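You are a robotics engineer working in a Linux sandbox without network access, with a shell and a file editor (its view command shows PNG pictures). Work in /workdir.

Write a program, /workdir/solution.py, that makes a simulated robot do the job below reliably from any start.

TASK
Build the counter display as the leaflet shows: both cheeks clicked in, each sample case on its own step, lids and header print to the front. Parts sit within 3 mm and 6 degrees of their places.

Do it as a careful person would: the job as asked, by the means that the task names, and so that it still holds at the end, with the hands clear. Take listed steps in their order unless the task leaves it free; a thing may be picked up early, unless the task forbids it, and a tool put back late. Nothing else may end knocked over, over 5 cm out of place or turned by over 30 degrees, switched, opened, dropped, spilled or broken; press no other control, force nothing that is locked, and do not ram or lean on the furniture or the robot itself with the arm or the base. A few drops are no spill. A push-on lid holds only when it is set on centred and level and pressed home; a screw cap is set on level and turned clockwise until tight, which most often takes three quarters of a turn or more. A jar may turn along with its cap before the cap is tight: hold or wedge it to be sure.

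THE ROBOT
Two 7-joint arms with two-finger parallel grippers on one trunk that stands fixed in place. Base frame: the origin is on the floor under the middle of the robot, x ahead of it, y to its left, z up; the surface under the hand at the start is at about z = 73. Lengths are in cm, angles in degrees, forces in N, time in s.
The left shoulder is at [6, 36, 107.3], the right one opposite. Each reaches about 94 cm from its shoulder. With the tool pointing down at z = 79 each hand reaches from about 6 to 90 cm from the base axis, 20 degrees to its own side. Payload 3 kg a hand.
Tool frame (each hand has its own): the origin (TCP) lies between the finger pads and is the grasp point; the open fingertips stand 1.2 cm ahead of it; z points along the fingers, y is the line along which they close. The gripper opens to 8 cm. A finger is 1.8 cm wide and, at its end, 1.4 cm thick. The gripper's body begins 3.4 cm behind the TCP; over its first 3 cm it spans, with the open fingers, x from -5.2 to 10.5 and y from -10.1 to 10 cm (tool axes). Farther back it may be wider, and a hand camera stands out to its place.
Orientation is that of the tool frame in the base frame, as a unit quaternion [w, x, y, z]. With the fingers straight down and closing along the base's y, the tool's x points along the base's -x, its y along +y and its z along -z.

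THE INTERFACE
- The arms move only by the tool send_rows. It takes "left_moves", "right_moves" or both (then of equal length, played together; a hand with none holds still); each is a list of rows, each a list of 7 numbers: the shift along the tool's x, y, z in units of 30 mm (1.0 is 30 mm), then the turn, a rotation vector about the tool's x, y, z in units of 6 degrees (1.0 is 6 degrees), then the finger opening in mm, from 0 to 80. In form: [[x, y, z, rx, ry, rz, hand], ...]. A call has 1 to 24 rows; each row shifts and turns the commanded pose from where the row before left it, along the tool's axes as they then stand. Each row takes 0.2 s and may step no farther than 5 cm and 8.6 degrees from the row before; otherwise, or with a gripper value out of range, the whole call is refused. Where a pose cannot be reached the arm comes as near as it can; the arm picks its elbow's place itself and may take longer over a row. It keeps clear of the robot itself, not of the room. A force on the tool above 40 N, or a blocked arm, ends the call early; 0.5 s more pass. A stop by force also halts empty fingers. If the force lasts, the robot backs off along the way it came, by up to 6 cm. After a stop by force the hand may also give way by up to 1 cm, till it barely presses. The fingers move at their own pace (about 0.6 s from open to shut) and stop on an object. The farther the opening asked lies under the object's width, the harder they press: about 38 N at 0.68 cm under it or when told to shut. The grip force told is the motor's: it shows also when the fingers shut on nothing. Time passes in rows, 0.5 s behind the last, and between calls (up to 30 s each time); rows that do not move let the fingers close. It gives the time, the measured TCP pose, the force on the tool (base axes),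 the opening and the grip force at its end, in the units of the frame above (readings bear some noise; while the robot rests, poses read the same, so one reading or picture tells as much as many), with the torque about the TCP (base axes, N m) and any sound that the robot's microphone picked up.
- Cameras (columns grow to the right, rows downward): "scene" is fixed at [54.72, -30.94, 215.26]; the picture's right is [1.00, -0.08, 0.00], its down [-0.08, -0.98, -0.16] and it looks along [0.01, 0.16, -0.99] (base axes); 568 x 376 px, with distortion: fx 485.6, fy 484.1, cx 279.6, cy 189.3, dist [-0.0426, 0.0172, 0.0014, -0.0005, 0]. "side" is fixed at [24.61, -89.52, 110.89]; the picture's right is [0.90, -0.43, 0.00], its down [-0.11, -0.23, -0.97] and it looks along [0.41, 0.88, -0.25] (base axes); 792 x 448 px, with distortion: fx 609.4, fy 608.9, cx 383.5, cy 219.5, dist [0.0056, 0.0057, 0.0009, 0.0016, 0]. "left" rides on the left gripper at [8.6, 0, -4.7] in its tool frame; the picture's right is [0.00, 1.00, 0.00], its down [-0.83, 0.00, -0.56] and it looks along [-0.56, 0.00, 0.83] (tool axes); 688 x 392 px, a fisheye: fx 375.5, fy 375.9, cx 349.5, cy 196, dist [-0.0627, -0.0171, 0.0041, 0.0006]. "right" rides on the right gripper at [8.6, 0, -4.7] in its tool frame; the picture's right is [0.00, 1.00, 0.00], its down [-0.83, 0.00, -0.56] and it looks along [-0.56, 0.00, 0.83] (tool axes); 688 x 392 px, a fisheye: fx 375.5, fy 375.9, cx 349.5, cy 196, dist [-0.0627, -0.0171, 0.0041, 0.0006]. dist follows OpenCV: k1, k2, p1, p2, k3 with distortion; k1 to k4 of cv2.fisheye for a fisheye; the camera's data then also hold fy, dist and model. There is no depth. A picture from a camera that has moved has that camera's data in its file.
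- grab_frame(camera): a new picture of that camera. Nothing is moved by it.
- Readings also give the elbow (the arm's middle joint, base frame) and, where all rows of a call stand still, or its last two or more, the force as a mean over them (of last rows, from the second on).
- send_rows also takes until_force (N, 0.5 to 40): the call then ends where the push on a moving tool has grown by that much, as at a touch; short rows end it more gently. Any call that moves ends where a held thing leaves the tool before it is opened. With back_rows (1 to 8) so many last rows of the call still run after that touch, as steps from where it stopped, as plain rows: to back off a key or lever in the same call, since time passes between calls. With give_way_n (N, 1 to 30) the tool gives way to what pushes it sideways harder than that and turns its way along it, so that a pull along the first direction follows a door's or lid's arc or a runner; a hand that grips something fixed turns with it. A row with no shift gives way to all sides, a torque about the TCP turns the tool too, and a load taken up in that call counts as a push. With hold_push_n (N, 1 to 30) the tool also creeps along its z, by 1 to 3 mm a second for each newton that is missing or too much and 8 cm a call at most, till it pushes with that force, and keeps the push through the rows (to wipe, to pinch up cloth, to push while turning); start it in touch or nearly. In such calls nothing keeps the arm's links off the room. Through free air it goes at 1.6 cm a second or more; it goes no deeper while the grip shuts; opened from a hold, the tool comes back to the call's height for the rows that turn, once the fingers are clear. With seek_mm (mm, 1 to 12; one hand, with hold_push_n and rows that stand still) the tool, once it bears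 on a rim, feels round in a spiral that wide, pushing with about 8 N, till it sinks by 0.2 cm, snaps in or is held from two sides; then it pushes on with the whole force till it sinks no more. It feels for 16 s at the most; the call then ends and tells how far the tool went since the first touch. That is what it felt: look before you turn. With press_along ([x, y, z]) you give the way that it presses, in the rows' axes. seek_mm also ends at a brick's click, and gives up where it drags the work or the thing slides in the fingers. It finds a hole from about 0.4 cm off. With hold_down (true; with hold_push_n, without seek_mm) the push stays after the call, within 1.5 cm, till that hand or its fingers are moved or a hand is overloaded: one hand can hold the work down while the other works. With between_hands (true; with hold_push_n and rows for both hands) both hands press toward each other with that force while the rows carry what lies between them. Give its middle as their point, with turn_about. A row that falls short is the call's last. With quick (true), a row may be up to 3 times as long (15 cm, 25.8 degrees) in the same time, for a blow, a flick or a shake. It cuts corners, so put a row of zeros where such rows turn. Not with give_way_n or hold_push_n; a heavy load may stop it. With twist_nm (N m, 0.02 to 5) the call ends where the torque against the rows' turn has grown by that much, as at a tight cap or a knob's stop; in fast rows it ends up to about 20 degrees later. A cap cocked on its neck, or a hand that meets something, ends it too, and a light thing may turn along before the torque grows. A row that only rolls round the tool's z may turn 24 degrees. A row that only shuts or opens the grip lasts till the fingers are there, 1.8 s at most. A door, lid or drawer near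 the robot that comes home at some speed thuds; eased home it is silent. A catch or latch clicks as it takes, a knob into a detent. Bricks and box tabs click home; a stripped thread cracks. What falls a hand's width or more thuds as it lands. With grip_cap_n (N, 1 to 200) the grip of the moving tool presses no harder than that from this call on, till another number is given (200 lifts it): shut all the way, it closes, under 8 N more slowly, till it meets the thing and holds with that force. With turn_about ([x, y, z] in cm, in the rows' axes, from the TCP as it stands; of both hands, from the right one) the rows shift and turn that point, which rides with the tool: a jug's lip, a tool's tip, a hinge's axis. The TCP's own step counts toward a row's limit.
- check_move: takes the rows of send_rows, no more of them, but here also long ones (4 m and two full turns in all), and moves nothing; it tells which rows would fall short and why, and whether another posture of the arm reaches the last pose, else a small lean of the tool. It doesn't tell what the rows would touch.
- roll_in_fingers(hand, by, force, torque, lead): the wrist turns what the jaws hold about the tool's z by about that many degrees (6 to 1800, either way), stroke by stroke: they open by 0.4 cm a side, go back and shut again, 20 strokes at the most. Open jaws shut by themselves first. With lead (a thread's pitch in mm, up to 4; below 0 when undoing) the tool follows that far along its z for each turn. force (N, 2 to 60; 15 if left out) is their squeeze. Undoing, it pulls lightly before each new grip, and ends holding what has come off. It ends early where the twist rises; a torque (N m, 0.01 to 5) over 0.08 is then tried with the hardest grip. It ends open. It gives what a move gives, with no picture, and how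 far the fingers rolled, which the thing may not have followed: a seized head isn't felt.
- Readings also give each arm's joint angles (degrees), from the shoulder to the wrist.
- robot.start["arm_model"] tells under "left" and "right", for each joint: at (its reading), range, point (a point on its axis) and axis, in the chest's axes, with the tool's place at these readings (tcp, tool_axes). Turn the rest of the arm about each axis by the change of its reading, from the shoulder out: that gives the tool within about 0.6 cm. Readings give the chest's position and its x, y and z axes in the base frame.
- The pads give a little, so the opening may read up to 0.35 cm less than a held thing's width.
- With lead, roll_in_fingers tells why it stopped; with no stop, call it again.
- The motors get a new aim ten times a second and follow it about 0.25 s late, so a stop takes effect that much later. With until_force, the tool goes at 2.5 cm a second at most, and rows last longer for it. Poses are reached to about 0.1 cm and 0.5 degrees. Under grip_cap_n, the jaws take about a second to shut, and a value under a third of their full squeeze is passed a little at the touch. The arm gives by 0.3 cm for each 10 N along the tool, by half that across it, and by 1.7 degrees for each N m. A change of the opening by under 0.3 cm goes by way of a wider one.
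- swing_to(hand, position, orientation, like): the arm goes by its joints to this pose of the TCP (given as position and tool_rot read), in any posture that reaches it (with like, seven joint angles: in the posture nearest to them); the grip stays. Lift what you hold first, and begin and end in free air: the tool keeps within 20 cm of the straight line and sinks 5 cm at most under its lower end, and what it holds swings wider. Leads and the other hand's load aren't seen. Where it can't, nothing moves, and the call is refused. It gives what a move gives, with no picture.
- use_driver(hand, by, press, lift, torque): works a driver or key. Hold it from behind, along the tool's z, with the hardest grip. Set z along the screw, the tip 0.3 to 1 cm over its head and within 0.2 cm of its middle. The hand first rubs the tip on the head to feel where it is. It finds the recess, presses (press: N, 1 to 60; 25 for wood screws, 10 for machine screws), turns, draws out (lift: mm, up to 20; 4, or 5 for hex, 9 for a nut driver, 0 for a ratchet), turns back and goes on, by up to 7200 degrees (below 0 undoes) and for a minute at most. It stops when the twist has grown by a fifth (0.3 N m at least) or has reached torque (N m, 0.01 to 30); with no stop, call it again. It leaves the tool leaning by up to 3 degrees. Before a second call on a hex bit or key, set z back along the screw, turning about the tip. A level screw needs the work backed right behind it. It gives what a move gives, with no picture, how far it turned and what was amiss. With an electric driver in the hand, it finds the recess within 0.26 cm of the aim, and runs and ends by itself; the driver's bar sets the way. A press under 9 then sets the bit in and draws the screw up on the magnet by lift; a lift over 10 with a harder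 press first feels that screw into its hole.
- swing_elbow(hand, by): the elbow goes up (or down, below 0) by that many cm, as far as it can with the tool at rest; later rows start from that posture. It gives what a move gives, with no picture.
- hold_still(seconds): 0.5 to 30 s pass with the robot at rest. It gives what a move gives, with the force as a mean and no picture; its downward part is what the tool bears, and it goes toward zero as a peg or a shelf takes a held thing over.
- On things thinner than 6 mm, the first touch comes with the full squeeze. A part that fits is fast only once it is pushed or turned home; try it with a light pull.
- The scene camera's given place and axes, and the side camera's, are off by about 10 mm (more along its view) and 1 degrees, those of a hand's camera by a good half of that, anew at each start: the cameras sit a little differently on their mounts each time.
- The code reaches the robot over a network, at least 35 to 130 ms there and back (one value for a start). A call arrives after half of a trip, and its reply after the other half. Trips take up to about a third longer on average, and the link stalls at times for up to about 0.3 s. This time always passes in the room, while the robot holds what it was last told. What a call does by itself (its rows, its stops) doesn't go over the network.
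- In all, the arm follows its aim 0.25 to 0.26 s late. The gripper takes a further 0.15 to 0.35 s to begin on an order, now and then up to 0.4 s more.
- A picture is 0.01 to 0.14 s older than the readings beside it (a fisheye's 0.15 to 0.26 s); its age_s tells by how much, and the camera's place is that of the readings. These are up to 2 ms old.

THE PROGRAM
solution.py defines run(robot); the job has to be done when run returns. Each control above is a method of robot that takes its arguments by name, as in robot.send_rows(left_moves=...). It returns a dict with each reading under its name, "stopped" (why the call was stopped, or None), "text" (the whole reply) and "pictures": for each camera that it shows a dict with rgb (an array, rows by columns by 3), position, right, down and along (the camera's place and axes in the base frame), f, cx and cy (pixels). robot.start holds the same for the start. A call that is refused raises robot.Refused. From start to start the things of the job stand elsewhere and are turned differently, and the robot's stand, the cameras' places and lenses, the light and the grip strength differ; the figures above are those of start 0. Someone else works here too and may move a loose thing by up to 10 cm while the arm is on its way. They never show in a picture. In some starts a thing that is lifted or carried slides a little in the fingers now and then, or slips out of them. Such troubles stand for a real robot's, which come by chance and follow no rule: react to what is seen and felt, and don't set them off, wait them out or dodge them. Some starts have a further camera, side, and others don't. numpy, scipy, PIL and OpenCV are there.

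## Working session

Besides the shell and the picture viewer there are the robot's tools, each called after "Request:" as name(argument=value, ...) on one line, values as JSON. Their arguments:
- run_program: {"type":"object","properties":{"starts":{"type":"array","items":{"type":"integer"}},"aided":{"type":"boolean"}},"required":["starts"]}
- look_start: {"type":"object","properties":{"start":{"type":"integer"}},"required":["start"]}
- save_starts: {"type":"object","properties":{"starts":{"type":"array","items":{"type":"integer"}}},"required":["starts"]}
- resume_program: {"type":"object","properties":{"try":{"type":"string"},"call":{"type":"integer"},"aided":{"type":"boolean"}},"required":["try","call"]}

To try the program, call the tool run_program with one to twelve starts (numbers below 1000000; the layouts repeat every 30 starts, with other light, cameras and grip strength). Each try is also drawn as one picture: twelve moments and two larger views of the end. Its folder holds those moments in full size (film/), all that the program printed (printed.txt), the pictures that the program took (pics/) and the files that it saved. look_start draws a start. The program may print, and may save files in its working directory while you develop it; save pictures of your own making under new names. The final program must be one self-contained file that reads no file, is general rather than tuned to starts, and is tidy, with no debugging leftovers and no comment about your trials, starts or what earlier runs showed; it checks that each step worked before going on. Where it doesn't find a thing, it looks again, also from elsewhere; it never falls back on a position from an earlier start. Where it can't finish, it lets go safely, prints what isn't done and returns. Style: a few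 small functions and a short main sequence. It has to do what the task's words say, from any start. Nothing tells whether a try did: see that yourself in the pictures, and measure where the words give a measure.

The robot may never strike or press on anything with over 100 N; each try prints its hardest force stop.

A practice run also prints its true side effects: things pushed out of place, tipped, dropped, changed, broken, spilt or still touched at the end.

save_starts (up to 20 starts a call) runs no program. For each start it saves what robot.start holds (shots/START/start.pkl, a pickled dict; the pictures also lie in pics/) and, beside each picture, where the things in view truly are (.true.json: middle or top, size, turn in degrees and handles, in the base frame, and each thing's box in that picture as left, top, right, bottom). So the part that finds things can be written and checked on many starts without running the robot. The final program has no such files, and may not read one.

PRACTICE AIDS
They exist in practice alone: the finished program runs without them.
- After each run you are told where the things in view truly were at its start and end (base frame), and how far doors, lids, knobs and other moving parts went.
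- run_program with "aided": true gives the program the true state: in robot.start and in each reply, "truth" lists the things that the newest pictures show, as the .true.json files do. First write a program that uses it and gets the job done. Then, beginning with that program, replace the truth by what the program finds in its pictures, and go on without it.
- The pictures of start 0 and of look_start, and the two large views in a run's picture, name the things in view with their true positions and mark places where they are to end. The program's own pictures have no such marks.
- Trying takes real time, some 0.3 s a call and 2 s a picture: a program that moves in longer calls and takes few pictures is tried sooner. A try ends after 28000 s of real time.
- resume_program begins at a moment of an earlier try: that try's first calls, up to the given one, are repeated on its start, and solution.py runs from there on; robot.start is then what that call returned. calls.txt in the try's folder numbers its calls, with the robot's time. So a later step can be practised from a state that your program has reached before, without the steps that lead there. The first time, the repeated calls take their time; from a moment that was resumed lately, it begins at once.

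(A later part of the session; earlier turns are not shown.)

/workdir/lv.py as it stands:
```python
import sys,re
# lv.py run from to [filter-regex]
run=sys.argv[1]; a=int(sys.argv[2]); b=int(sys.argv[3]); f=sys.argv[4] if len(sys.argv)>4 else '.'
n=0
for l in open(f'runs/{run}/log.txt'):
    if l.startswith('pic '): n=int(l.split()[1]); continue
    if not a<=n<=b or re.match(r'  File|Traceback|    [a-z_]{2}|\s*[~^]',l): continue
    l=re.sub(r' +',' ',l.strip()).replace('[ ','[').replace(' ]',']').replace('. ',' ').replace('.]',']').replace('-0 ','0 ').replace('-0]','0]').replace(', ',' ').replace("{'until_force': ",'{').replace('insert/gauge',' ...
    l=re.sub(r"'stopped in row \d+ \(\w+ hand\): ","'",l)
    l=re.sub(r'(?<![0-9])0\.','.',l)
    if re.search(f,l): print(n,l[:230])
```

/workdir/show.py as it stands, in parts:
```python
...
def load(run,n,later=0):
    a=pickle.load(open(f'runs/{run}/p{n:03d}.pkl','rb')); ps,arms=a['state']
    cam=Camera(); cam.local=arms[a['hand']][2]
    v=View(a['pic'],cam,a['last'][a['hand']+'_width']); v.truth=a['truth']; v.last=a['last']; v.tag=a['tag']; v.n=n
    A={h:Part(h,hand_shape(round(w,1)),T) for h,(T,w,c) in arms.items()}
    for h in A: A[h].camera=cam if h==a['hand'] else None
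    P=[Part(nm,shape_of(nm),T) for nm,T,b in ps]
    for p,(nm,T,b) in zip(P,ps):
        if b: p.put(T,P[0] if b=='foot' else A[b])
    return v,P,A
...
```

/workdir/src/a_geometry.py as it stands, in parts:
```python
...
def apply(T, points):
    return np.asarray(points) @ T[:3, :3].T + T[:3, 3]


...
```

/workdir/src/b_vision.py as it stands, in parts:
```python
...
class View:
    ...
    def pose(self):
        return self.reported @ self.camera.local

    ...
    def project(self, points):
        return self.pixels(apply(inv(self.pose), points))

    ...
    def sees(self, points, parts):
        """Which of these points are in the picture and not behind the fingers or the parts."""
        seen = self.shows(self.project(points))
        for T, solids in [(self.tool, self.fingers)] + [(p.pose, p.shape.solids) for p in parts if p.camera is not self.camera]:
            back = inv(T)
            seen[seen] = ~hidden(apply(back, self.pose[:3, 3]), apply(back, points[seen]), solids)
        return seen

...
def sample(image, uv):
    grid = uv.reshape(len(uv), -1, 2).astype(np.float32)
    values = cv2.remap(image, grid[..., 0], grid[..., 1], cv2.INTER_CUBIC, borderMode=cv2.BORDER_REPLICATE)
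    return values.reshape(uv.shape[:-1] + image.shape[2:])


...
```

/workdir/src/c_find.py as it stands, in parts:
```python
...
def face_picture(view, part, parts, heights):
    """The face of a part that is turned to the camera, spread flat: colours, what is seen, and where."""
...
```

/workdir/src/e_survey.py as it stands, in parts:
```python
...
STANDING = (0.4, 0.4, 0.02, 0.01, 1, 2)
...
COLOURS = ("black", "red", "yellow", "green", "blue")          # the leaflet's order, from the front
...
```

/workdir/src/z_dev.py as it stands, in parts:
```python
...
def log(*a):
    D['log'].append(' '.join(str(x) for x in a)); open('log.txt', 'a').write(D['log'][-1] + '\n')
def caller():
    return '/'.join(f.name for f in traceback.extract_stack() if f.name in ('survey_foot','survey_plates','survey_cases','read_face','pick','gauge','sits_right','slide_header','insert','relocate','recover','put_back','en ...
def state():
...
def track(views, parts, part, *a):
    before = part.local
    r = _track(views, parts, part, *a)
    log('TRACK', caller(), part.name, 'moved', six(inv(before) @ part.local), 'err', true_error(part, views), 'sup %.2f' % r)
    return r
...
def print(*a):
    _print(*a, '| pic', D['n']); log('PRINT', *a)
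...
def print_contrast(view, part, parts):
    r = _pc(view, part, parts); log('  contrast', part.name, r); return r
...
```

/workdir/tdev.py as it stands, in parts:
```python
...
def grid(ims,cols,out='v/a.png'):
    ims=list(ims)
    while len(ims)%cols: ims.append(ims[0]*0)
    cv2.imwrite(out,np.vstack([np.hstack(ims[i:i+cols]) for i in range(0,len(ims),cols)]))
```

View /workdir/runs/010_start7/film.png

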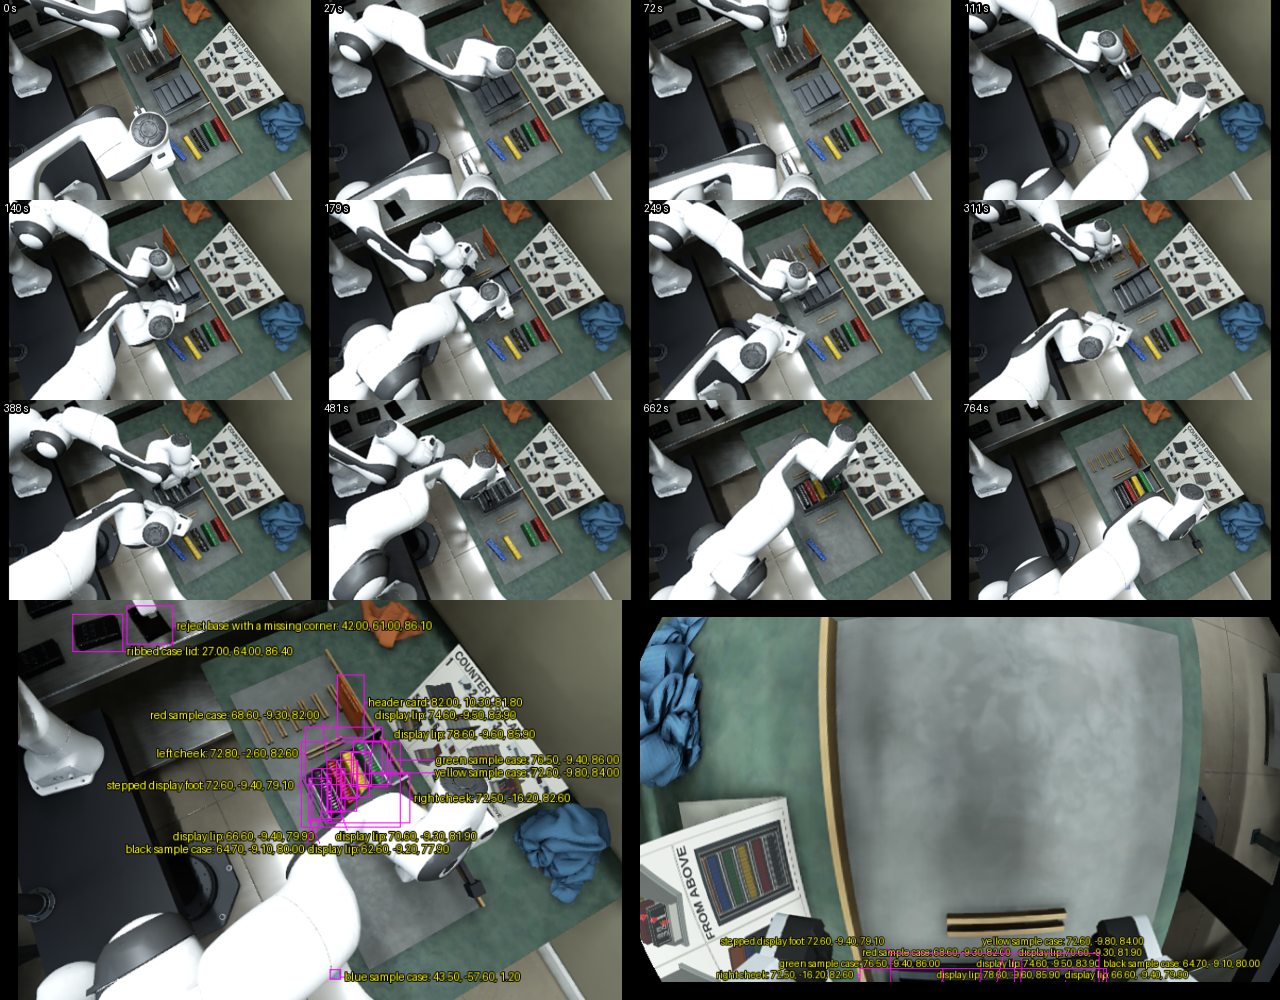

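```bash
cd /workdir; python - <<'E'
import cv2,numpy as np,json
im=cv2.imread('start0/pics/000_scene.png'); print(im.shape)
E
ls v pics | head -40; cat tdev.py | head -60
```

```text
(376, 568, 3)
pics:

v:
a.png
b.png
c.png
m.png
m2.png
s1.png
import pickle,time,sys,glob,os
for f in ('a_geometry','b_vision','c_find','d_arms','e_survey','f_job'): exec(open(f'/workdir/src/{f}.py').read())
kind=lambda p:p.kind
np.set_printoptions(precision=2,suppress=True,linewidth=170)
def loadv(path,cams):
    a=pickle.load(open(path,'rb')); h=a['hand']
    v=View(a['pic'],cams[h],a['last'][h+'_width']); t=a['truth']; v.truth=t['things'] if isinstance(t,dict) else t; v.last=a['last']
    return v
def draw(view,parts,show=None,sc=1.4,gam=0.6,rot=True):
    im=(255*(view.rgb[:,:,::-1]/255.)**gam).astype(np.uint8)
    im=cv2.resize(im,None,fx=sc,fy=sc,interpolation=cv2.INTER_CUBIC)
    for p in show or parts:
        _,uv,_=view.outline(p.shape,p.pose,parts)
        for u in uv: cv2.circle(im,tuple(int(round(x*16)) for x in (u+.5)*sc-.5),12,(255,0,255),-1,cv2.LINE_AA,4)
    return im[::-1,::-1].copy() if rot else im
def grid(ims,cols,out='v/a.png'):
    ims=list(ims)
    while len(ims)%cols: ims.append(ims[0]*0)
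    cv2.imwrite(out,np.vstack([np.hstack(ims[i:i+cols]) for i in range(0,len(ims),cols)]))
```

```bash
cd /workdir; cat > t18.py <<'E'
# mosaic plan view of the leaflet from the hand pictures of a run
from show import *
run=sys.argv[1]
X,Y=np.meshgrid(np.arange(46,14,-0.04),np.arange(32,-32,-0.04),indexing='ij')
best=np.full(X.shape,1e9); out=np.zeros(X.shape+(3,),np.uint8)
for n in range(1,60):
    v,P,A=load(run,n)
    if n<13: continue
    pts=apply(P[0].pose,np.stack([X,Y,np.full_like(X,-1.1)],-1))
    co=pts[::8,::8]
    seen=v.sees(co.reshape(-1,3),P+[a for a in A.values() if a.camera is None]).reshape(co.shape[:2])
    seen=cv2.erode(cv2.resize(seen.astype(np.uint8),X.shape[::-1]),np.ones((31,31)))>0
    d=pts-v.pose[:3,3]; q=norm(d,axis=2)**2/abs(d[...,2])
    m=seen&(q<best)
    if m.any():
        out[m]=sample(v.rgb,v.project(pts)).clip(0,255).astype(np.uint8)[m]; best[m]=q[m]
cv2.imwrite('v/a.png',out[:,:,::-1])
E
python t18.py 010_start14
```

```text
(no output)
```

View /workdir/v/a.png

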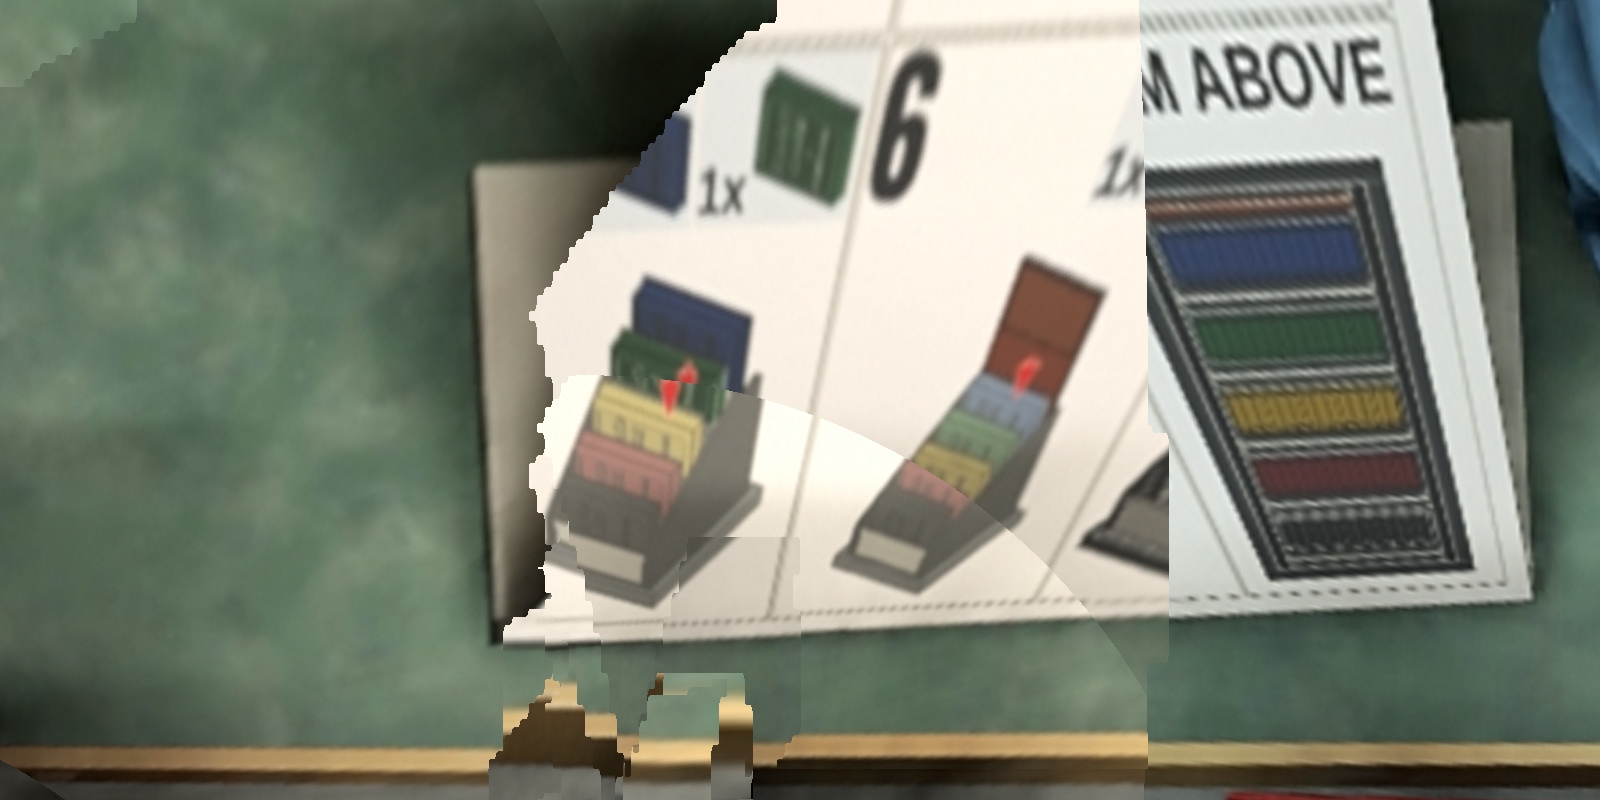

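```bash
cd /workdir; python lv.py 010_start11 31 39 '^(r|l) |PRINT|GRIP|TRACK' | sed -E 's/ e \[[^]]*\]//; s/\] \[[^]]*\] w/] w/' | cut -c1-150 | tail -62
```

```text
31 l insert 2 [52.72 3.08 86.82] F [-1.0 -.1 .0] w .28 t 231.8
31 r gauge 10 [39.24 -10.78 101.32] F [.5 -.7 .3] w 8.0 t 234.5
33 TRACK gauge foot moved [.04 -.06 0 0 0 -.02] err [.07 -.05 0 -.02 0] sup .92
33 TRACK gauge lip moved [0 .1 .11 -.17 -.01 -.01] err [.01 -.05 .08 -.17 0] sup .82
33 l insert/enter 1 [52.73 2.72 84.99] F [-1.0 .0 -.7] w .28 t 239.5
33 l insert/enter 1 [52.66 2.84 84.65] F [.6 .3 -.1] w .28 t 240.3
33 l insert/enter 1 [52.65 2.85 84.36] F [.7 -.9 .6] w .28 t 241.1
33 l insert/enter 5 {3} [52.6 2.91 82.96] F [.0 .0 -.1] w .28 t 242.7
33 l insert/enter 11 {3} [52.62 3.7 83.11] F [.2 -1.7 .2] w .28 t 245.5
33 l insert/enter 6 {5} [52.76 3.56 82.65] F [.3 .1 .1] w .28 t 247.3
33 l insert 15 {10} [52.65 3.57 81.13] F [.9 1.6 .1] w .28 t 249.6 ['touch']
33 l insert 3 [52.57 3.6 83.14] F [1.4 -.3 -.6] w .28 t 250.7
33 l insert 2 [52.73 3.51 87.52] F [.2 -1.0 -.3] w .28 t 251.8
33 l insert 1 [52.74 2.98 87.64] F [.4 -.6 .9] w .28 t 252.6
33 l insert 1 [52.69 2.94 86.68] F [.0 .4 -1.2] w .28 t 253.3
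33 r gauge 1 [39.17 -10.86 101.31] F [.0 .6 .1] w 8.0 t 254.9
35 TRACK gauge foot moved [-.07 .28 0 0 0 -.89] err [0 -.07 0 .09 0] sup .87
35 TRACK gauge lip moved [0 -.26 .23 -5.34 0 -.01] err [-.01 -.08 .07 -.18 5] sup .82
35 l insert/enter 1 [52.65 3.32 85] F [.5 .5 .4] w .28 t 260.3
35 l insert/enter 1 [52.52 3.32 84.61] F [-.5 1.0 -.6] w .28 t 261.1
35 l insert/enter 1 [52.67 3.27 84.31] F [.0 .0 -.7] w .28 t 261.9
35 l insert/enter 5 {3} [52.65 3.25 83.07] F [.3 -.2 -.1] w .28 t 263.5
35 l insert/enter 12 {3} [52.67 4.02 83.11] F [-.5 1.0 -.4] w .28 t 266.6 ['touch']
35 l insert/enter 6 {5} [52.67 3.89 82.59] F [.0 -.2 .3] w .28 t 268.4
35 l insert 15 {10} [52.72 3.88 81.09] F [-1.0 .6 -.1] w .28 t 270.7 ['touch']
35 l insert 3 [52.69 3.82 83.02] F [.2 .0 -.6] w .28 t 271.9
35 l insert 2 [52.64 3.95 87.52] F [.2 -.6 .4] w .28 t 272.9
35 l insert 1 [52.63 3.42 87.5] F [-1.1 .1 -.6] w .28 t 273.7
35 l insert 1 [52.64 3.44 86.89] F [.2 -.2 .0] w .28 t 274.5
35 r gauge 1 [38.95 -10.26 101.47] F [.6 .1 -.1] w 8.0 t 275.3
37 TRACK gauge foot moved [-.01 .14 0 0 0 -.7] err [-.01 -.03 0 .4 0] sup .87
37 TRACK gauge lip moved [0 -.24 .21 -4.83 0 0] err [.01 -.08 .02 .15 5] sup .76
37 l insert/enter 1 [52.55 3.46 84.91] F [-.7 -.9 .3] w .28 t 280.7
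37 l insert/enter 1 [52.62 3.51 84.59] F [-.2 -.3 .2] w .28 t 281.5
37 l insert/enter 1 [52.72 3.53 84.41] F [-.6 .1 .8] w .28 t 282.3
37 l insert/enter 5 {3} [52.71 3.54 83.14] F [-.1 .0 .5] w .28 t 283.9
37 l insert/enter 12 {3} [52.7 4.16 83.02] F [.5 -.4 -.4] w .28 t 286.8 ['touch']
37 l insert/enter 6 {5} [52.66 3.84 82.73] F [.2 .3 .0] w .28 t 288.6
37 l insert 16 {10} [52.69 3.96 81.03] F [.4 1.7 1.2] w .28 t 291.0 ['touch']
37 l insert 3 [52.69 3.87 83.08] F [-.2 -.4 -.7] w .28 t 292.2
37 l insert 2 [52.77 3.97 87.43] F [.7 -.5 .0] w .28 t 293.2
37 l insert 1 [52.65 3.71 87.43] F [.0 .0 -.6] w .28 t 294.0
37 l insert 1 [52.67 3.69 86.89] F [-.4 -1.1 -.1] w .28 t 294.8
37 r gauge 1 [38.74 -9.81 101.49] F [.0 -1.0 -1.8] w 8.0 t 295.6
39 TRACK gauge foot moved [-.01 .09 0 0 0 -.33] err [.09 -.04 0 .07 0] sup .90
39 TRACK gauge lip moved [0 -.22 .32 -5.65 -.01 -.01] err [-.02 -.09 .07 -.66 5] sup .77
39 l insert/enter 1 [52.63 3.65 84.85] F [-.7 -.3 -.4] w .28 t 300.7
39 l insert/enter 1 [52.66 3.62 84.61] F [-.1 -.6 -1.1] w .28 t 301.5
39 l insert/enter 1 [52.66 3.63 84.27] F [-.1 -.4 .0] w .28 t 302.3
39 l insert/enter 5 {3} [52.66 3.66 82.97] F [.2 -.4 -.8] w .28 t 303.9
39 l insert/enter 12 {3} [52.79 4.31 83.1] F [.0 -2.1 -.1] w .28 t 306.9
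39 l insert/enter 6 {5} [52.53 4.22 82.6] F [.1 -1.2 -.1] w .28 t 308.7
39 l insert 15 {10} [52.67 4.24 81.02] F [-1.4 .7 3.0] w .28 t 311.1 ['touch']
39 PRINT the lip does not go in
39 l recover/put_back 3 [52.47 4.18 91.46] F [-.4 -.3 .1] w .28 t 312.4
39 l recover/put_back 8 [66.81 30.49 91.48] F [.0 .0 -.2] w .28 t 314.6
39 l recover/put_back 3 [66.75 30.43 82.02] F [.2 1.0 4.5] w .28 t 315.8
39 l recover/put_back 1 [67.06 30.28 81.65] F [-1.0 3.8 21.4] w .28 t 316.6
39 l recover/put_back 1 [67.2 30.25 81.56] F [-.1 3.1 35.1] w .28 t 317.4
39 l recover/put_back 1 [67.35 30.21 81.52] F [-.1 -.1 1.0] w .28 t 318.3 ['the force on the tool passed its limit at 49 N (the readings are from afte
39 PRINT EXC Trouble('the left hand was stopped: stopped in row 1 (left hand): the force on the tool passed its limit at 49 N (the readings are from a
39 PRINT t 318.3 pics 39 cpu 53
```

```bash
cd /workdir; cat > t19.py <<'E'
# true error of each placed case at its frontal check, and what the check measured
from show import *
import re
rows=[]
for run in sorted(sum((glob.glob('runs/'+g) for g in sys.argv[1:]),[])):
    run=os.path.basename(run); n=0; out=[]
    for l in open(f'runs/{run}/log.txt'):
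        if l.startswith('pic '): n=int(l.split()[1])
        m=re.match(r'TRACK \S*sits_right (\w+) case moved \[([^]]*)\]',l)
        if m:
            a=pickle.load(open(f'runs/{run}/p{n:03d}.pkl','rb')); T={t['name']:t for t in a['truth']}
            f=[t for k,t in T.items() if 'foot' in k]; c=[t for k,t in T.items() if m[1]+' sample' in k]
            if not f or not c: continue
            f,c=f[0],c[0]; i=COLOURS.index(m[1]); yaw=(f['yaw']+45)%90-45
            d=apply(inv(pose(f['centre'],(0,0,yaw))),c['centre'])
            e=np.r_[d[0]-(4*i-8),d[1]]; mv=np.array(m[2].split(),float)
            out.append(f"{n}{m[1][:3]} {e[0]:.2f},{e[1]:.2f}|{mv[0]:.2f},{mv[1]:.2f}"); rows.append([*e,*mv[:2]])
    print(run,'  '.join(out))
r=np.array(rows); print(r.mean(0),r.std(0))
E
python t19.py '010_*'
```

```text
010_start10 62bla 0.10,-0.04|0.08,0.01  67red 0.00,-0.07|0.01,-0.05  72yel 0.00,-0.10|0.12,-0.03
010_start11 
010_start12 60bla -0.10,0.00|0.10,-0.02  70red -0.00,0.00|0.04,-0.01  75yel 0.00,-0.10|0.07,-0.10  80gre 0.00,0.00|-0.60,-0.06
010_start13 62bla 0.10,-0.04|0.25,0.06  63bla -0.40,-0.05|-0.04,0.00  68red -0.10,-0.07|0.00,-0.02  73yel 0.10,-0.10|0.21,-0.09  74yel -0.10,-0.00|0.00,0.04  79gre -0.10,-0.03|0.14,-0.04  84blu -0.10,-0.06|-0.04,-0.07
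010_start14 64bla 0.00,-0.10|0.12,-0.10  69red 0.00,-0.10|0.12,-0.07  74yel -0.20,0.00|0.15,0.42
010_start2 66bla -0.10,-0.16|0.04,-0.09  71red -0.10,-0.03|0.05,0.01  76yel -0.11,-0.30|-0.00,-0.14
010_start3 62bla 0.10,-0.04|0.11,-0.05  72red 0.10,0.23|-0.13,0.16  73red 0.10,0.13|-0.12,0.07  78yel -0.00,0.10|0.04,0.06  83gre 0.00,-0.03|0.03,-0.02  88blu 0.00,0.04|0.02,0.03
010_start5 60bla 0.10,0.00|0.05,-0.02  65red 0.10,-0.10|0.10,-0.07  70yel -0.10,-0.10|0.18,-0.42  71yel -0.30,0.30|-0.13,0.42  72yel -0.10,-0.10|0.01,-0.02
010_start7 60bla 0.10,0.30|0.04,0.18  65red 0.00,0.10|0.03,0.03  70yel 0.00,0.00|-0.27,0.49  71yel 0.01,-0.40|0.08,-0.10  76gre -0.10,0.07|-0.12,0.07
010_start8 62bla -0.00,0.06|0.03,-0.01  67red -0.00,0.03|0.09,-0.02  72yel -0.00,0.20|0.19,0.17  73yel -0.20,0.10|-0.20,0.06  74yel -0.10,0.10|0.55,-0.14
[-0.03 -0.01  0.03  0.01] [0.11 0.13 0.17 0.16]
```

```bash
cd /workdir; python show.py 010_start2 2 1.0 76 81 010_start7:56p 010_start3:68p
```

```text
(no output)
```

View /workdir/v/a.png

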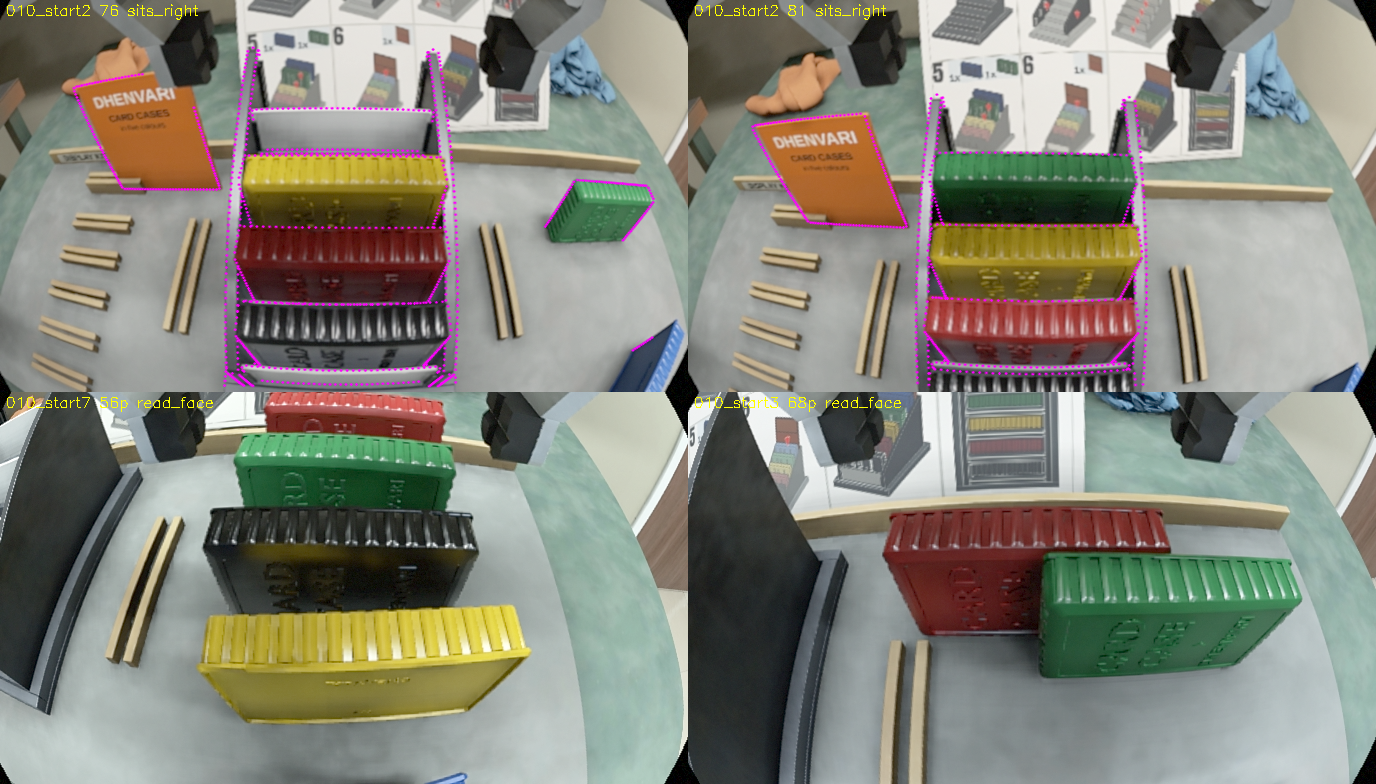

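```bash
cd /workdir; cat > t20.py <<'E'
# collect the lid pictures
from show import *
import re
out=[]
for run in sorted(glob.glob('runs/009_*')+glob.glob('runs/01*')+glob.glob('runs/02*')):
    run=os.path.basename(run); n=0
    for l in open(f'runs/{run}/log.txt'):
        if l.startswith('pic '): n=int(l.split()[1])
        m=re.match(r'  contrast (\w+) case (\S+)',l)
        if m:
            v,P,A=load(run,n); p=[q for q in P if q.name==m[1]+' case'][0]
            if 'read_face' not in v.tag: continue
            track([v],P,p,STANDING,(1,1,0,0,0,6),(0.1,0.1,1,1,1,1.5))
            t=[t for t in v.truth if m[1]+' sample' in t['name']][0]
            lid=np.sin(np.radians(t['yaw']))<0
            out.append((run,n,m[1],lid,print_contrast(v,p,P),face_picture(v,p,P,(0.8,7.4))))
pickle.dump(out,open('faces.pkl','wb'))
print(len(out)); 
for lid in (True,False): print(lid,np.sort([o[4] or 0 for o in out if o[3]==lid]))
ims=[]
for o in sorted([o for o in out if o[3]],key=lambda o:o[4] or 0)[:12]+[o for o in out if not o[3]][:8]:
    rgb,seen,_,_=o[5]; im=(255*(rgb.clip(0,255)/255)**.6)[...,::-1]; im[~seen]*=.4
    im=cv2.resize(im[::-1,::-1].astype(np.uint8),None,fx=1.3,fy=1.3); cv2.putText(im,f'{o[0]} {o[1]} {o[4]:.1f}',(3,12),0,.4,(255,255,255)); ims.append(im)
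grid(ims,5)
E
python t20.py
```

```text
68
True [ 1.13  1.88  2.55  3.13  3.81  3.86  4.24  4.27  4.33  5.04  5.08  5.09  5.12  5.14  5.19  5.33  5.35  5.46  5.5   5.54  5.62  5.63  5.64  5.67  5.74  5.76  5.79  5.79
  5.83  5.9   5.96  6.09  6.12  6.2   6.2   6.3   6.35  6.37  6.38  6.44  6.67  6.77  6.88  7.07  7.12  7.24  7.29  7.31  7.47  7.55  7.69  7.77  7.82  7.95  8.09  8.11
  8.17  8.24  8.45  8.63  9.18  9.44 11.8 ]
False [0.85 0.92 0.95 1.24 1.56]
```

View /workdir/v/a.png

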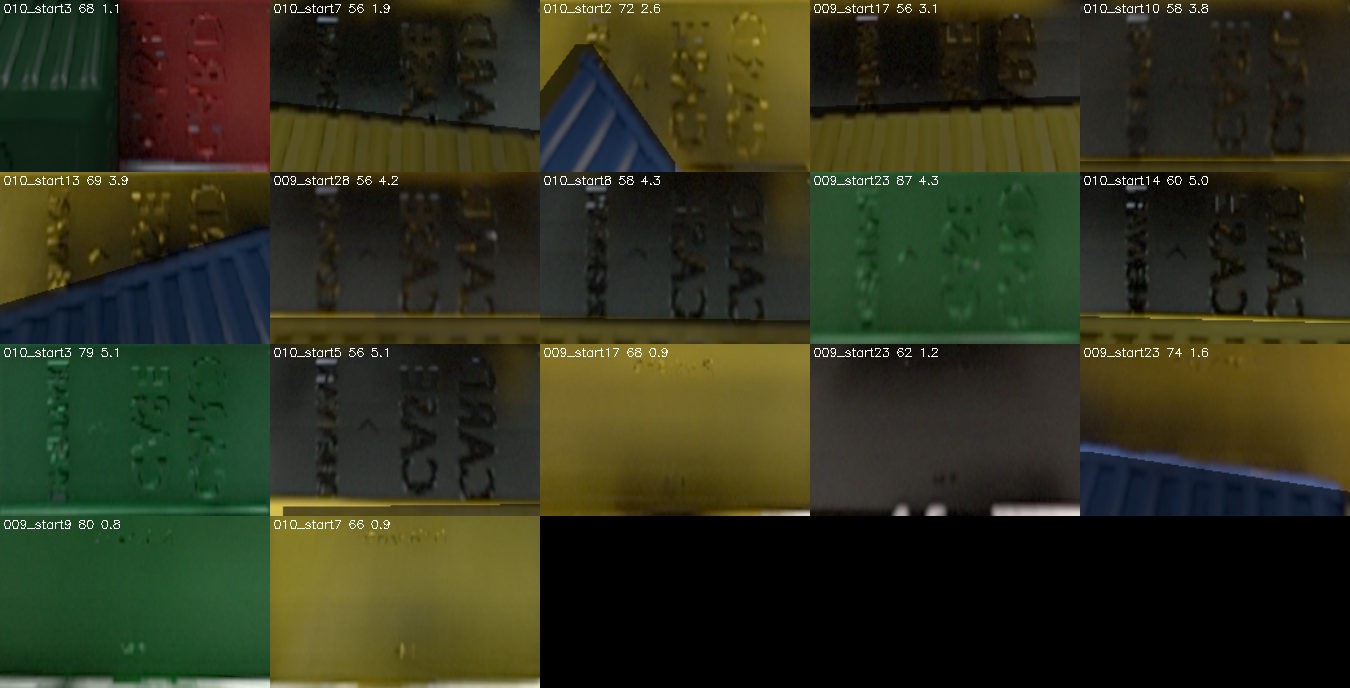

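```bash
cd /workdir; cat > t21.py <<'E'
import pickle,cv2,numpy as np
np.set_printoptions(precision=2,suppress=True,linewidth=170)
F=pickle.load(open('faces.pkl','rb'))
def metric(o,s2,q,zr,agg):
    rgb,seen,across,z=o[5]
    grey=np.sqrt(rgb.clip(0).max(2)+10)
    fine=cv2.GaussianBlur(grey,(0,0),1.2)
    detail=abs(fine-cv2.GaussianBlur(fine,(1,0),0,sigmaY=s2))
    seen=seen&(z>zr[0])&(z<zr[1])
    L=[abs(across-c)<0.55 for c in (-3.3,-1.2,2.6)]; B=[abs(across-c)<0.3 for c in (-4.7,0.3,4.2)]
    lv=[[np.percentile(detail[zone&seen],q) for zone in zones if (zone&seen).sum()>250] for zones in (L,B)]
    if not all(lv): return np.nan
    return np.median(lv[0])/(agg(lv[1])+0.003)
for s2 in (2,3):
  for q in (50,70):
    for zr in ((2,5.8),(1.6,6.3),(4.3,6.3)):
      for agg in (np.median,np.min):
        p=np.sort([metric(o,s2,q,zr,agg) for o in F if o[3]]); n=np.sort([metric(o,s2,q,zr,agg) for o in F if not o[3]])
        print(s2,q,zr,agg.__name__,p[:4],'med %.1f'%np.nanmedian(p),n)
E
python t21.py
```

```text
2 50 (2, 5.8) median [1.31 1.56 1.59 1.62] med 2.3 [0.62 0.64 0.66 0.73 0.79]
2 50 (2, 5.8) min [1.75 1.84 1.84 1.88] med 2.6 [0.63 0.68 0.8  0.85 0.94]
2 50 (1.6, 6.3) median [1.35 1.64 1.67 1.68] med 2.3 [0.57 0.67 0.69 0.73 0.77]
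2 50 (1.6, 6.3) min [1.79 1.82 1.88 1.91] med 2.5 [0.6  0.69 0.79 0.82 0.85]
2 50 (4.3, 6.3) median [1.35 1.45 1.52 1.56] med 2.4 [0.58 0.66 0.69 0.69 0.79]
2 50 (4.3, 6.3) min [1.53 1.63 1.67 1.77] med 2.6 [0.6  0.7  0.72 0.72 0.84]
2 70 (2, 5.8) median [2.04 2.11 2.17 2.21] med 3.8 [0.7  0.71 0.74 0.83 0.91]
2 70 (2, 5.8) min [2.32 2.36 2.81 2.82] med 4.2 [0.71 0.76 0.92 0.96 1.19]
2 70 (1.6, 6.3) median [2.07 2.16 2.26 2.28] med 3.7 [0.64 0.74 0.78 0.83 0.85]
2 70 (1.6, 6.3) min [2.35 2.41 2.69 2.77] med 3.9 [0.67 0.74 0.91 0.94 1.04]
2 70 (4.3, 6.3) median [1.89 2.04 2.24 2.26] med 4.2 [0.68 0.73 0.77 0.77 0.88]
2 70 (4.3, 6.3) min [2.23 2.33 2.4  2.49] med 4.6 [0.7  0.78 0.79 0.79 0.91]
3 50 (2, 5.8) median [1.54 1.88 2.05 2.09] med 2.9 [0.67 0.7  0.72 0.81 0.91]
3 50 (2, 5.8) min [2.14 2.23 2.26 2.38] med 3.3 [0.71 0.73 0.95 0.97 1.05]
3 50 (1.6, 6.3) median [1.64 1.86 1.87 2.13] med 3.0 [0.64 0.72 0.75 0.85 0.89]
3 50 (1.6, 6.3) min [2.02 2.28 2.31 2.36] med 3.0 [0.68 0.72 0.9  0.95 0.99]
3 50 (4.3, 6.3) median [1.66 1.68 1.82 1.82] med 3.0 [0.7  0.72 0.77 0.77 0.95]
3 50 (4.3, 6.3) min [1.73 1.81 1.91 1.94] med 3.6 [0.7  0.8  0.81 0.84 0.95]
3 70 (2, 5.8) median [2.39 2.49 2.68 2.77] med 4.6 [0.76 0.77 0.79 0.93 1.  ]
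3 70 (2, 5.8) min [2.88 3.1  3.41 3.55] med 5.3 [0.78 0.81 1.05 1.07 1.33]
3 70 (1.6, 6.3) median [2.5  2.56 2.61 2.8 ] med 4.6 [0.68 0.8  0.88 0.95 0.95]
3 70 (1.6, 6.3) min [3.04 3.09 3.25 3.26] med 5.0 [0.72 0.81 1.05 1.08 1.15]
3 70 (4.3, 6.3) median [2.08 2.37 2.67 2.71] med 5.1 [0.75 0.78 0.84 0.87 0.98]
3 70 (4.3, 6.3) min [2.26 2.77 2.86 2.87] med 5.8 [0.79 0.87 0.9  0.95 1.04]
```

```bash
cd /workdir; python lv.py 010_start13 61 63 '^(r|l) |PRINT|GRIP|TRACK' | cut -c1-170; python lv.py 010_start2 81 81 '^(r|l) |PRINT|GRIP|TRACK' | cut -c1-170 | head -8; python - <<'E'
import pickle
for n in (62,63,68):
    a=pickle.load(open(f'/workdir/runs/010_start13/p{n:03d}.pkl','rb'))
    print(n,[(t['name'][:5],t['centre'],t['yaw'],t['tilt']) for t in a['truth'] if 'black' in t['name'] or 'foot' in t['name']])
E
```

```text
61 TRACK gauge foot moved [.03 .04 0 0 0 -.01] err [-.02 -.01 0 .61 0] sup .92
61 TRACK gauge black case moved [0 -.15 .02 -.01 0 0] err [-.03 -.02 .04 -.16 1] sup .77
61 r insert/set_down 1 [49.36 -8.73 90.85] e [-.02 -.12 .02 .4 -.08 -.42] F [-.6 .0 -.3] [.0 -.04 .02] w 2.47 t 484.9
61 r insert/set_down 1 [49.42 -8.55 90.6] e [.04 .06 .07 .08 .41 .06] F [-.8 1.1 -.4] [-.02 .02 .03] w 2.47 t 485.7
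61 r insert/set_down 1 [49.28 -8.55 90.24] e [-.1 .06 .01 -.25 -.24 .06] F [-.1 .1 -.3] [-.03 .0 -.02] w 2.47 t 486.5
61 r insert/set_down 27 {4} [49.39 -8.54 83.43] e [.07 .03 1.01 -.02 -.02 .03] F [-.5 -.2 -.1] [.01 .01 .01] w 2.47 t 492.2 ['touch']
61 r 4 [49.39 -8.54 83.43] e [0 0 0 0 0 0] F [-.7 -.8 .3] [.01 .0 .02] w 3.45 t 494.0
61 r 2 [49.37 -8.6 87.35] e [-.02 -.06 -.08 0 0 0] F [.4 .1 .2] [-.01 .01 .01] w 3.45 t 495.0
61 l sits_right 11 [45.04 42.02 109.88] e [.04 .02 -.12 -.46 -.11 -.23] F [.2 -.1 .8] [.02 .0 -.03] w 7.99 t 497.8
61 r sits_right 13 [43.19 -8.79 95.7] e [.01 -.07 .03 .02 -.04 -.07] F [.3 .7 .6] [-.02 .01 .0] w 8.0 t 501.2
62 TRACK sits_right foot moved [-.01 .08 0 0 0 .1] err [-.04 .06 0 .71 0] sup .90
62 TRACK sits_right black case moved [.25 .06 0 0 0 -.14] err [.11 .06 0 -.42 0] sup .65
62 GRIP black case left [0 0 7.45] lean 0 cpu .9
62 r pick 10 [45.08 -41.93 109.98] e [.08 .07 -.02 .34 .23 -.11] F [-.1 1.0 -.4] [-.07 -.02 -.03] w 8.0 t 507.5
62 l pick 14 [49.6 -8.57 86.82] e [-.01 .07 -.13 .32 0 -.06] F [.2 .0 .2] [-.03 .0 -.01] w 3.5 t 510.9
62 l pick 1 [49.73 -8.65 86.33] e [.12 -.01 -.12 .16 0 .1] F [-.3 .0 .0] [-.04 .01 -.01] w 3.5 t 511.7
62 l pick 6 {4} [49.59 -8.68 83.44] e [-.02 -.04 -.01 .08 -.08 .02] F [-.6 .9 -1.2] [.01 -.04 .02] w 3.5 t 513.5
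62 l pick 4 [49.64 -8.67 83.46] e [.04 0 .02 .03 -.03 .01] F [-.1 .7 .5] [-.06 -.02 -.03] w 2.48 t 515.3
62 l insert 1 [49.65 -8.67 83.71] e [.03 0 -.09 .09 .07 0] F [-.4 .1 -1.1] [-.01 -.01 .04] w 2.48 t 516.1
62 l insert/set_down 1 [49.32 -8.65 84.39] e [-.04 .07 .08 -.16 .24 -.12] F [1.1 .1 -.1] [-.01 -.01 -.03] w 2.48 t 517.0
62 l insert/set_down 1 [49.34 -8.78 83.99] e [-.02 -.06 -.02 -.08 .32 -.12] F [.2 .1 -.5] [.0 .0 .01] w 2.48 t 517.8
62 l insert/set_down 1 [49.37 -8.73 83.73] e [.01 -.01 .02 0 -.24 -.12] F [.1 -.2 -.2] [.04 .03 .01] w 2.48 t 518.5
62 l insert/set_down 5 {4} [49.45 -8.73 83.46] e [.08 0 1.01 -.08 -.02 -.05] F [.2 .1 .2] [-.02 -.06 .02] w 2.48 t 519.7 ['touch']
62 l insert/set_down 1 [49.32 -8.71 83.78] e [-.04 .01 -.03 0 -.24 .45] F [.4 -1.1 -.2] [-.03 .02 -.03] w 2.48 t 520.5
62 l insert/set_down 5 {4} [49.39 -8.79 83.45] e [.03 -.07 .59 -.08 -.16 .37] F [.3 .2 .0] [-.03 .03 .01] w 2.48 t 522.0 ['touch']
62 l insert/set_down 1 [49.27 -8.63 83.75] e [-.09 .09 -.06 -.16 .24 -.2] F [1.4 -.7 -.5] [-.06 -.09 -.05] w 2.44 t 522.8
62 l insert/set_down 5 {4} [49.34 -8.73 83.46] e [-.02 -.01 .6 -.08 .32 -.12] F [-.2 -.4 .9] [.04 -.02 .0] w 2.44 t 524.3 ['touch']
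62 l 4 [49.32 -8.69 83.45] e [-.02 .04 -.01 0 0 0] F [.1 .1 -.1] [.01 .01 .03] w 3.45 t 526.1
62 l 2 [49.2 -8.67 87.4] e [-.13 .04 -.05 0 0 .08] F [-.2 .1 -.7] [-.04 .02 .02] w 3.45 t 527.1
62 l sits_right 13 [43.19 -8.7 95.68] e [.02 -.03 .01 .02 -.16 -.17] F [-.3 -.1 .6] [.02 .03 -.02] w 7.98 t 530.3
63 TRACK sits_right foot moved [-.05 -.03 0 0 0 0] err [-.08 .03 0 .71 0] sup .81
63 TRACK sits_right black case moved [-.04 0 0 0 0 .27] err [.28 -.03 0 1.98 0] sup .64
63 r read_face 8 [65.16 -37.93 89.54] e [.1 -.16 .05 .11 0 -.29] F [-.7 -.6 1.8] [.02 .01 -.01] w 8.0 t 535.7
81 TRACK sits_right foot moved [-.53 -.75 0 0 0 3.06] err [-.62 -.85 0 2.99 0] sup .36
81 PRINT the foot is no longer where it was
81 GRIP green case right [0 0 7.45] lean 0 cpu .8
81 r pick 14 [66.12 5.42 93.01] e [.05 .09 .06 -.01 .32 .31] F [-.5 .0 -.3] [.01 .0 .0] w 3.43 t 732.9
81 r pick 1 [66.05 5.34 92.44] e [-.02 .01 -.01 -.32 -.17 .15] F [-.7 -.6 -.1] [-.01 .01 -.02] w 3.43 t 733.7
81 r pick 6 {4} [66.13 5.43 91.22] e [.06 .1 1.77 -.32 -.17 .15] F [-.4 .6 .3] [.03 -.01 -.01] w 3.43 t 735.2 ['touch']
81 PRINT the fingers met something at the green case
81 r recover 4 [66.03 5.34 91.23] e [-.1 -.09 .01 0 0 0] F [.3 -.7 1.2] [.03 .02 .01] w 3.43 t 736.6
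62 [('black', [49.5, -8.7, 80.0], -90.0, 0), ('stepp', [57.4, -8.8, 79.1], -91.0, 0)]
63 [('black', [49.0, -8.7, 80.0], -92.0, 0), ('stepp', [57.4, -8.8, 79.1], -91.0, 0)]
68 [('black', [49.0, -8.7, 80.0], -92.0, 0), ('stepp', [57.4, -8.8, 79.1], -91.0, 0)]
```

```bash
cd /workdir; cat > t22.py <<'E'
# jumps of things that were not in a hand
import pickle,glob,sys,numpy as np,os
for run in sorted(sum((glob.glob('runs/'+g) for g in sys.argv[1:]),[])):
    last={}; out=[]
    for f in sorted(glob.glob(run+'/p[0-9]*.pkl')):
        a=pickle.load(open(f,'rb')); n=int(f[-7:-4])
        foot=a['state'][0][0][1][:3,3]
        for t in a['truth']:
            k=t['name']
            if 'lip' in k or 'centre' not in t: continue
            c=np.array(t['centre'])
            if k in last and np.linalg.norm(c-last[k])>1.0 and (abs(c[1]-foot[1])>10 or 'foot' in k) and not('header' in k and 6<abs(c-last[k])[1]<8): out.append(f"{n} {k[:12]} {last[k]}->{c} {t['yaw']} {t['tilt']}")
            last[k]=c
    print(os.path.basename(run),out)
E
python t22.py '006*' '008*' '009*' '010*' 2>&1 | cut -c1-400
```

```text
006_start15 []
006_start16 []
006_start2 []
006_start22 []
006_start23 []
006_start7 []
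008_start0 []
008_start1 []
008_start14 []
008_start22 []
008_start23 []
008_start28 []
009_start0 []
009_start14 []
009_start17 []
009_start23 []
009_start28 ['72 red sample c [68.8  5.7 91. ]->[ 82.7 -22.8  78.2] -93.0 0']
009_start9 []
010_start10 []
010_start11 []
010_start12 []
010_start13 []
010_start14 []
010_start2 []
010_start3 ['65 red sample c [ 77.7 -37.9  78.2]->[ 74.4 -30.6  78.2] -91.0 0']
010_start5 []
010_start7 ['84 blue sample  [ 57.8 -36.4  78.2]->[ 43.5 -57.6   1.2] -112.0 90']
010_start8 []
```

```bash
cd /workdir; cat > t23.py <<'E'
# plane sweep over the (empty) holders
from show import *
run='010_start13'
V=[load(run,n) for n in range(58,90)]
F0=load(run,20)[1][0].pose
for name,c in (('lip',(-0.7,27.5)),('lip',(-5.3,27.5)),('cheekL',(-1,14.5)),('cheekR',(-1,-14.5)),('header',(9.3,27.5))):
    X,Y=np.meshgrid(np.arange(-1.5,1.5,.05)+c[0],np.arange(-3.5,3.5,.05)+c[1],indexing='ij') if 'cheek' not in name else np.meshgrid(np.arange(-7,7,.05)+c[0],np.arange(-1.7,1.7,.05)+c[1],indexing='ij')
    res=[]
    for z in np.arange(0.4,3.2,.2):
        pts=apply(F0,np.stack([X,Y,X*0+z],-1)); ims=[]
        for v,P,A in V:
            if v.sees(pts[::10,::10].reshape(-1,3),P+[a for a in A.values() if a.camera is None]).all():
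                g=sample(v.rgb,v.project(pts)); g=g[...,0]-g[...,2]; ims.append((g-g.mean())/g.std())
        res.append(np.mean(ims,0).var() if len(ims)>2 else 0)
    print(name,len(ims),np.array(res))
print(np.arange(0.4,3.2,.2))
E
python t23.py; python show.py 010_start13 2 1.0 16p 35p
```

```text
lip 9 [0.78 0.87 0.94 0.93 0.85 0.72 0.59 0.51 0.47 0.46 0.44 0.41 0.37 0.31]
lip 8 [0.8  0.9  0.96 0.95 0.87 0.76 0.64 0.53 0.46 0.44 0.44 0.44 0.45 0.44]
cheekL 7 [0.44 0.58 0.78 0.94 0.94 0.75 0.52 0.39 0.38 0.42 0.46 0.46 0.45 0.46]
cheekR 5 [0.53 0.64 0.83 0.97 0.92 0.73 0.57 0.57 0.66 0.74 0.72 0.63 0.56 0.88]
header 1 [0 0 0 0 0 0 0 0 0 0 0 0 0 0]
[0.4 0.6 0.8 1.  1.2 1.4 1.6 1.8 2.  2.2 2.4 2.6 2.8 3. ]
```

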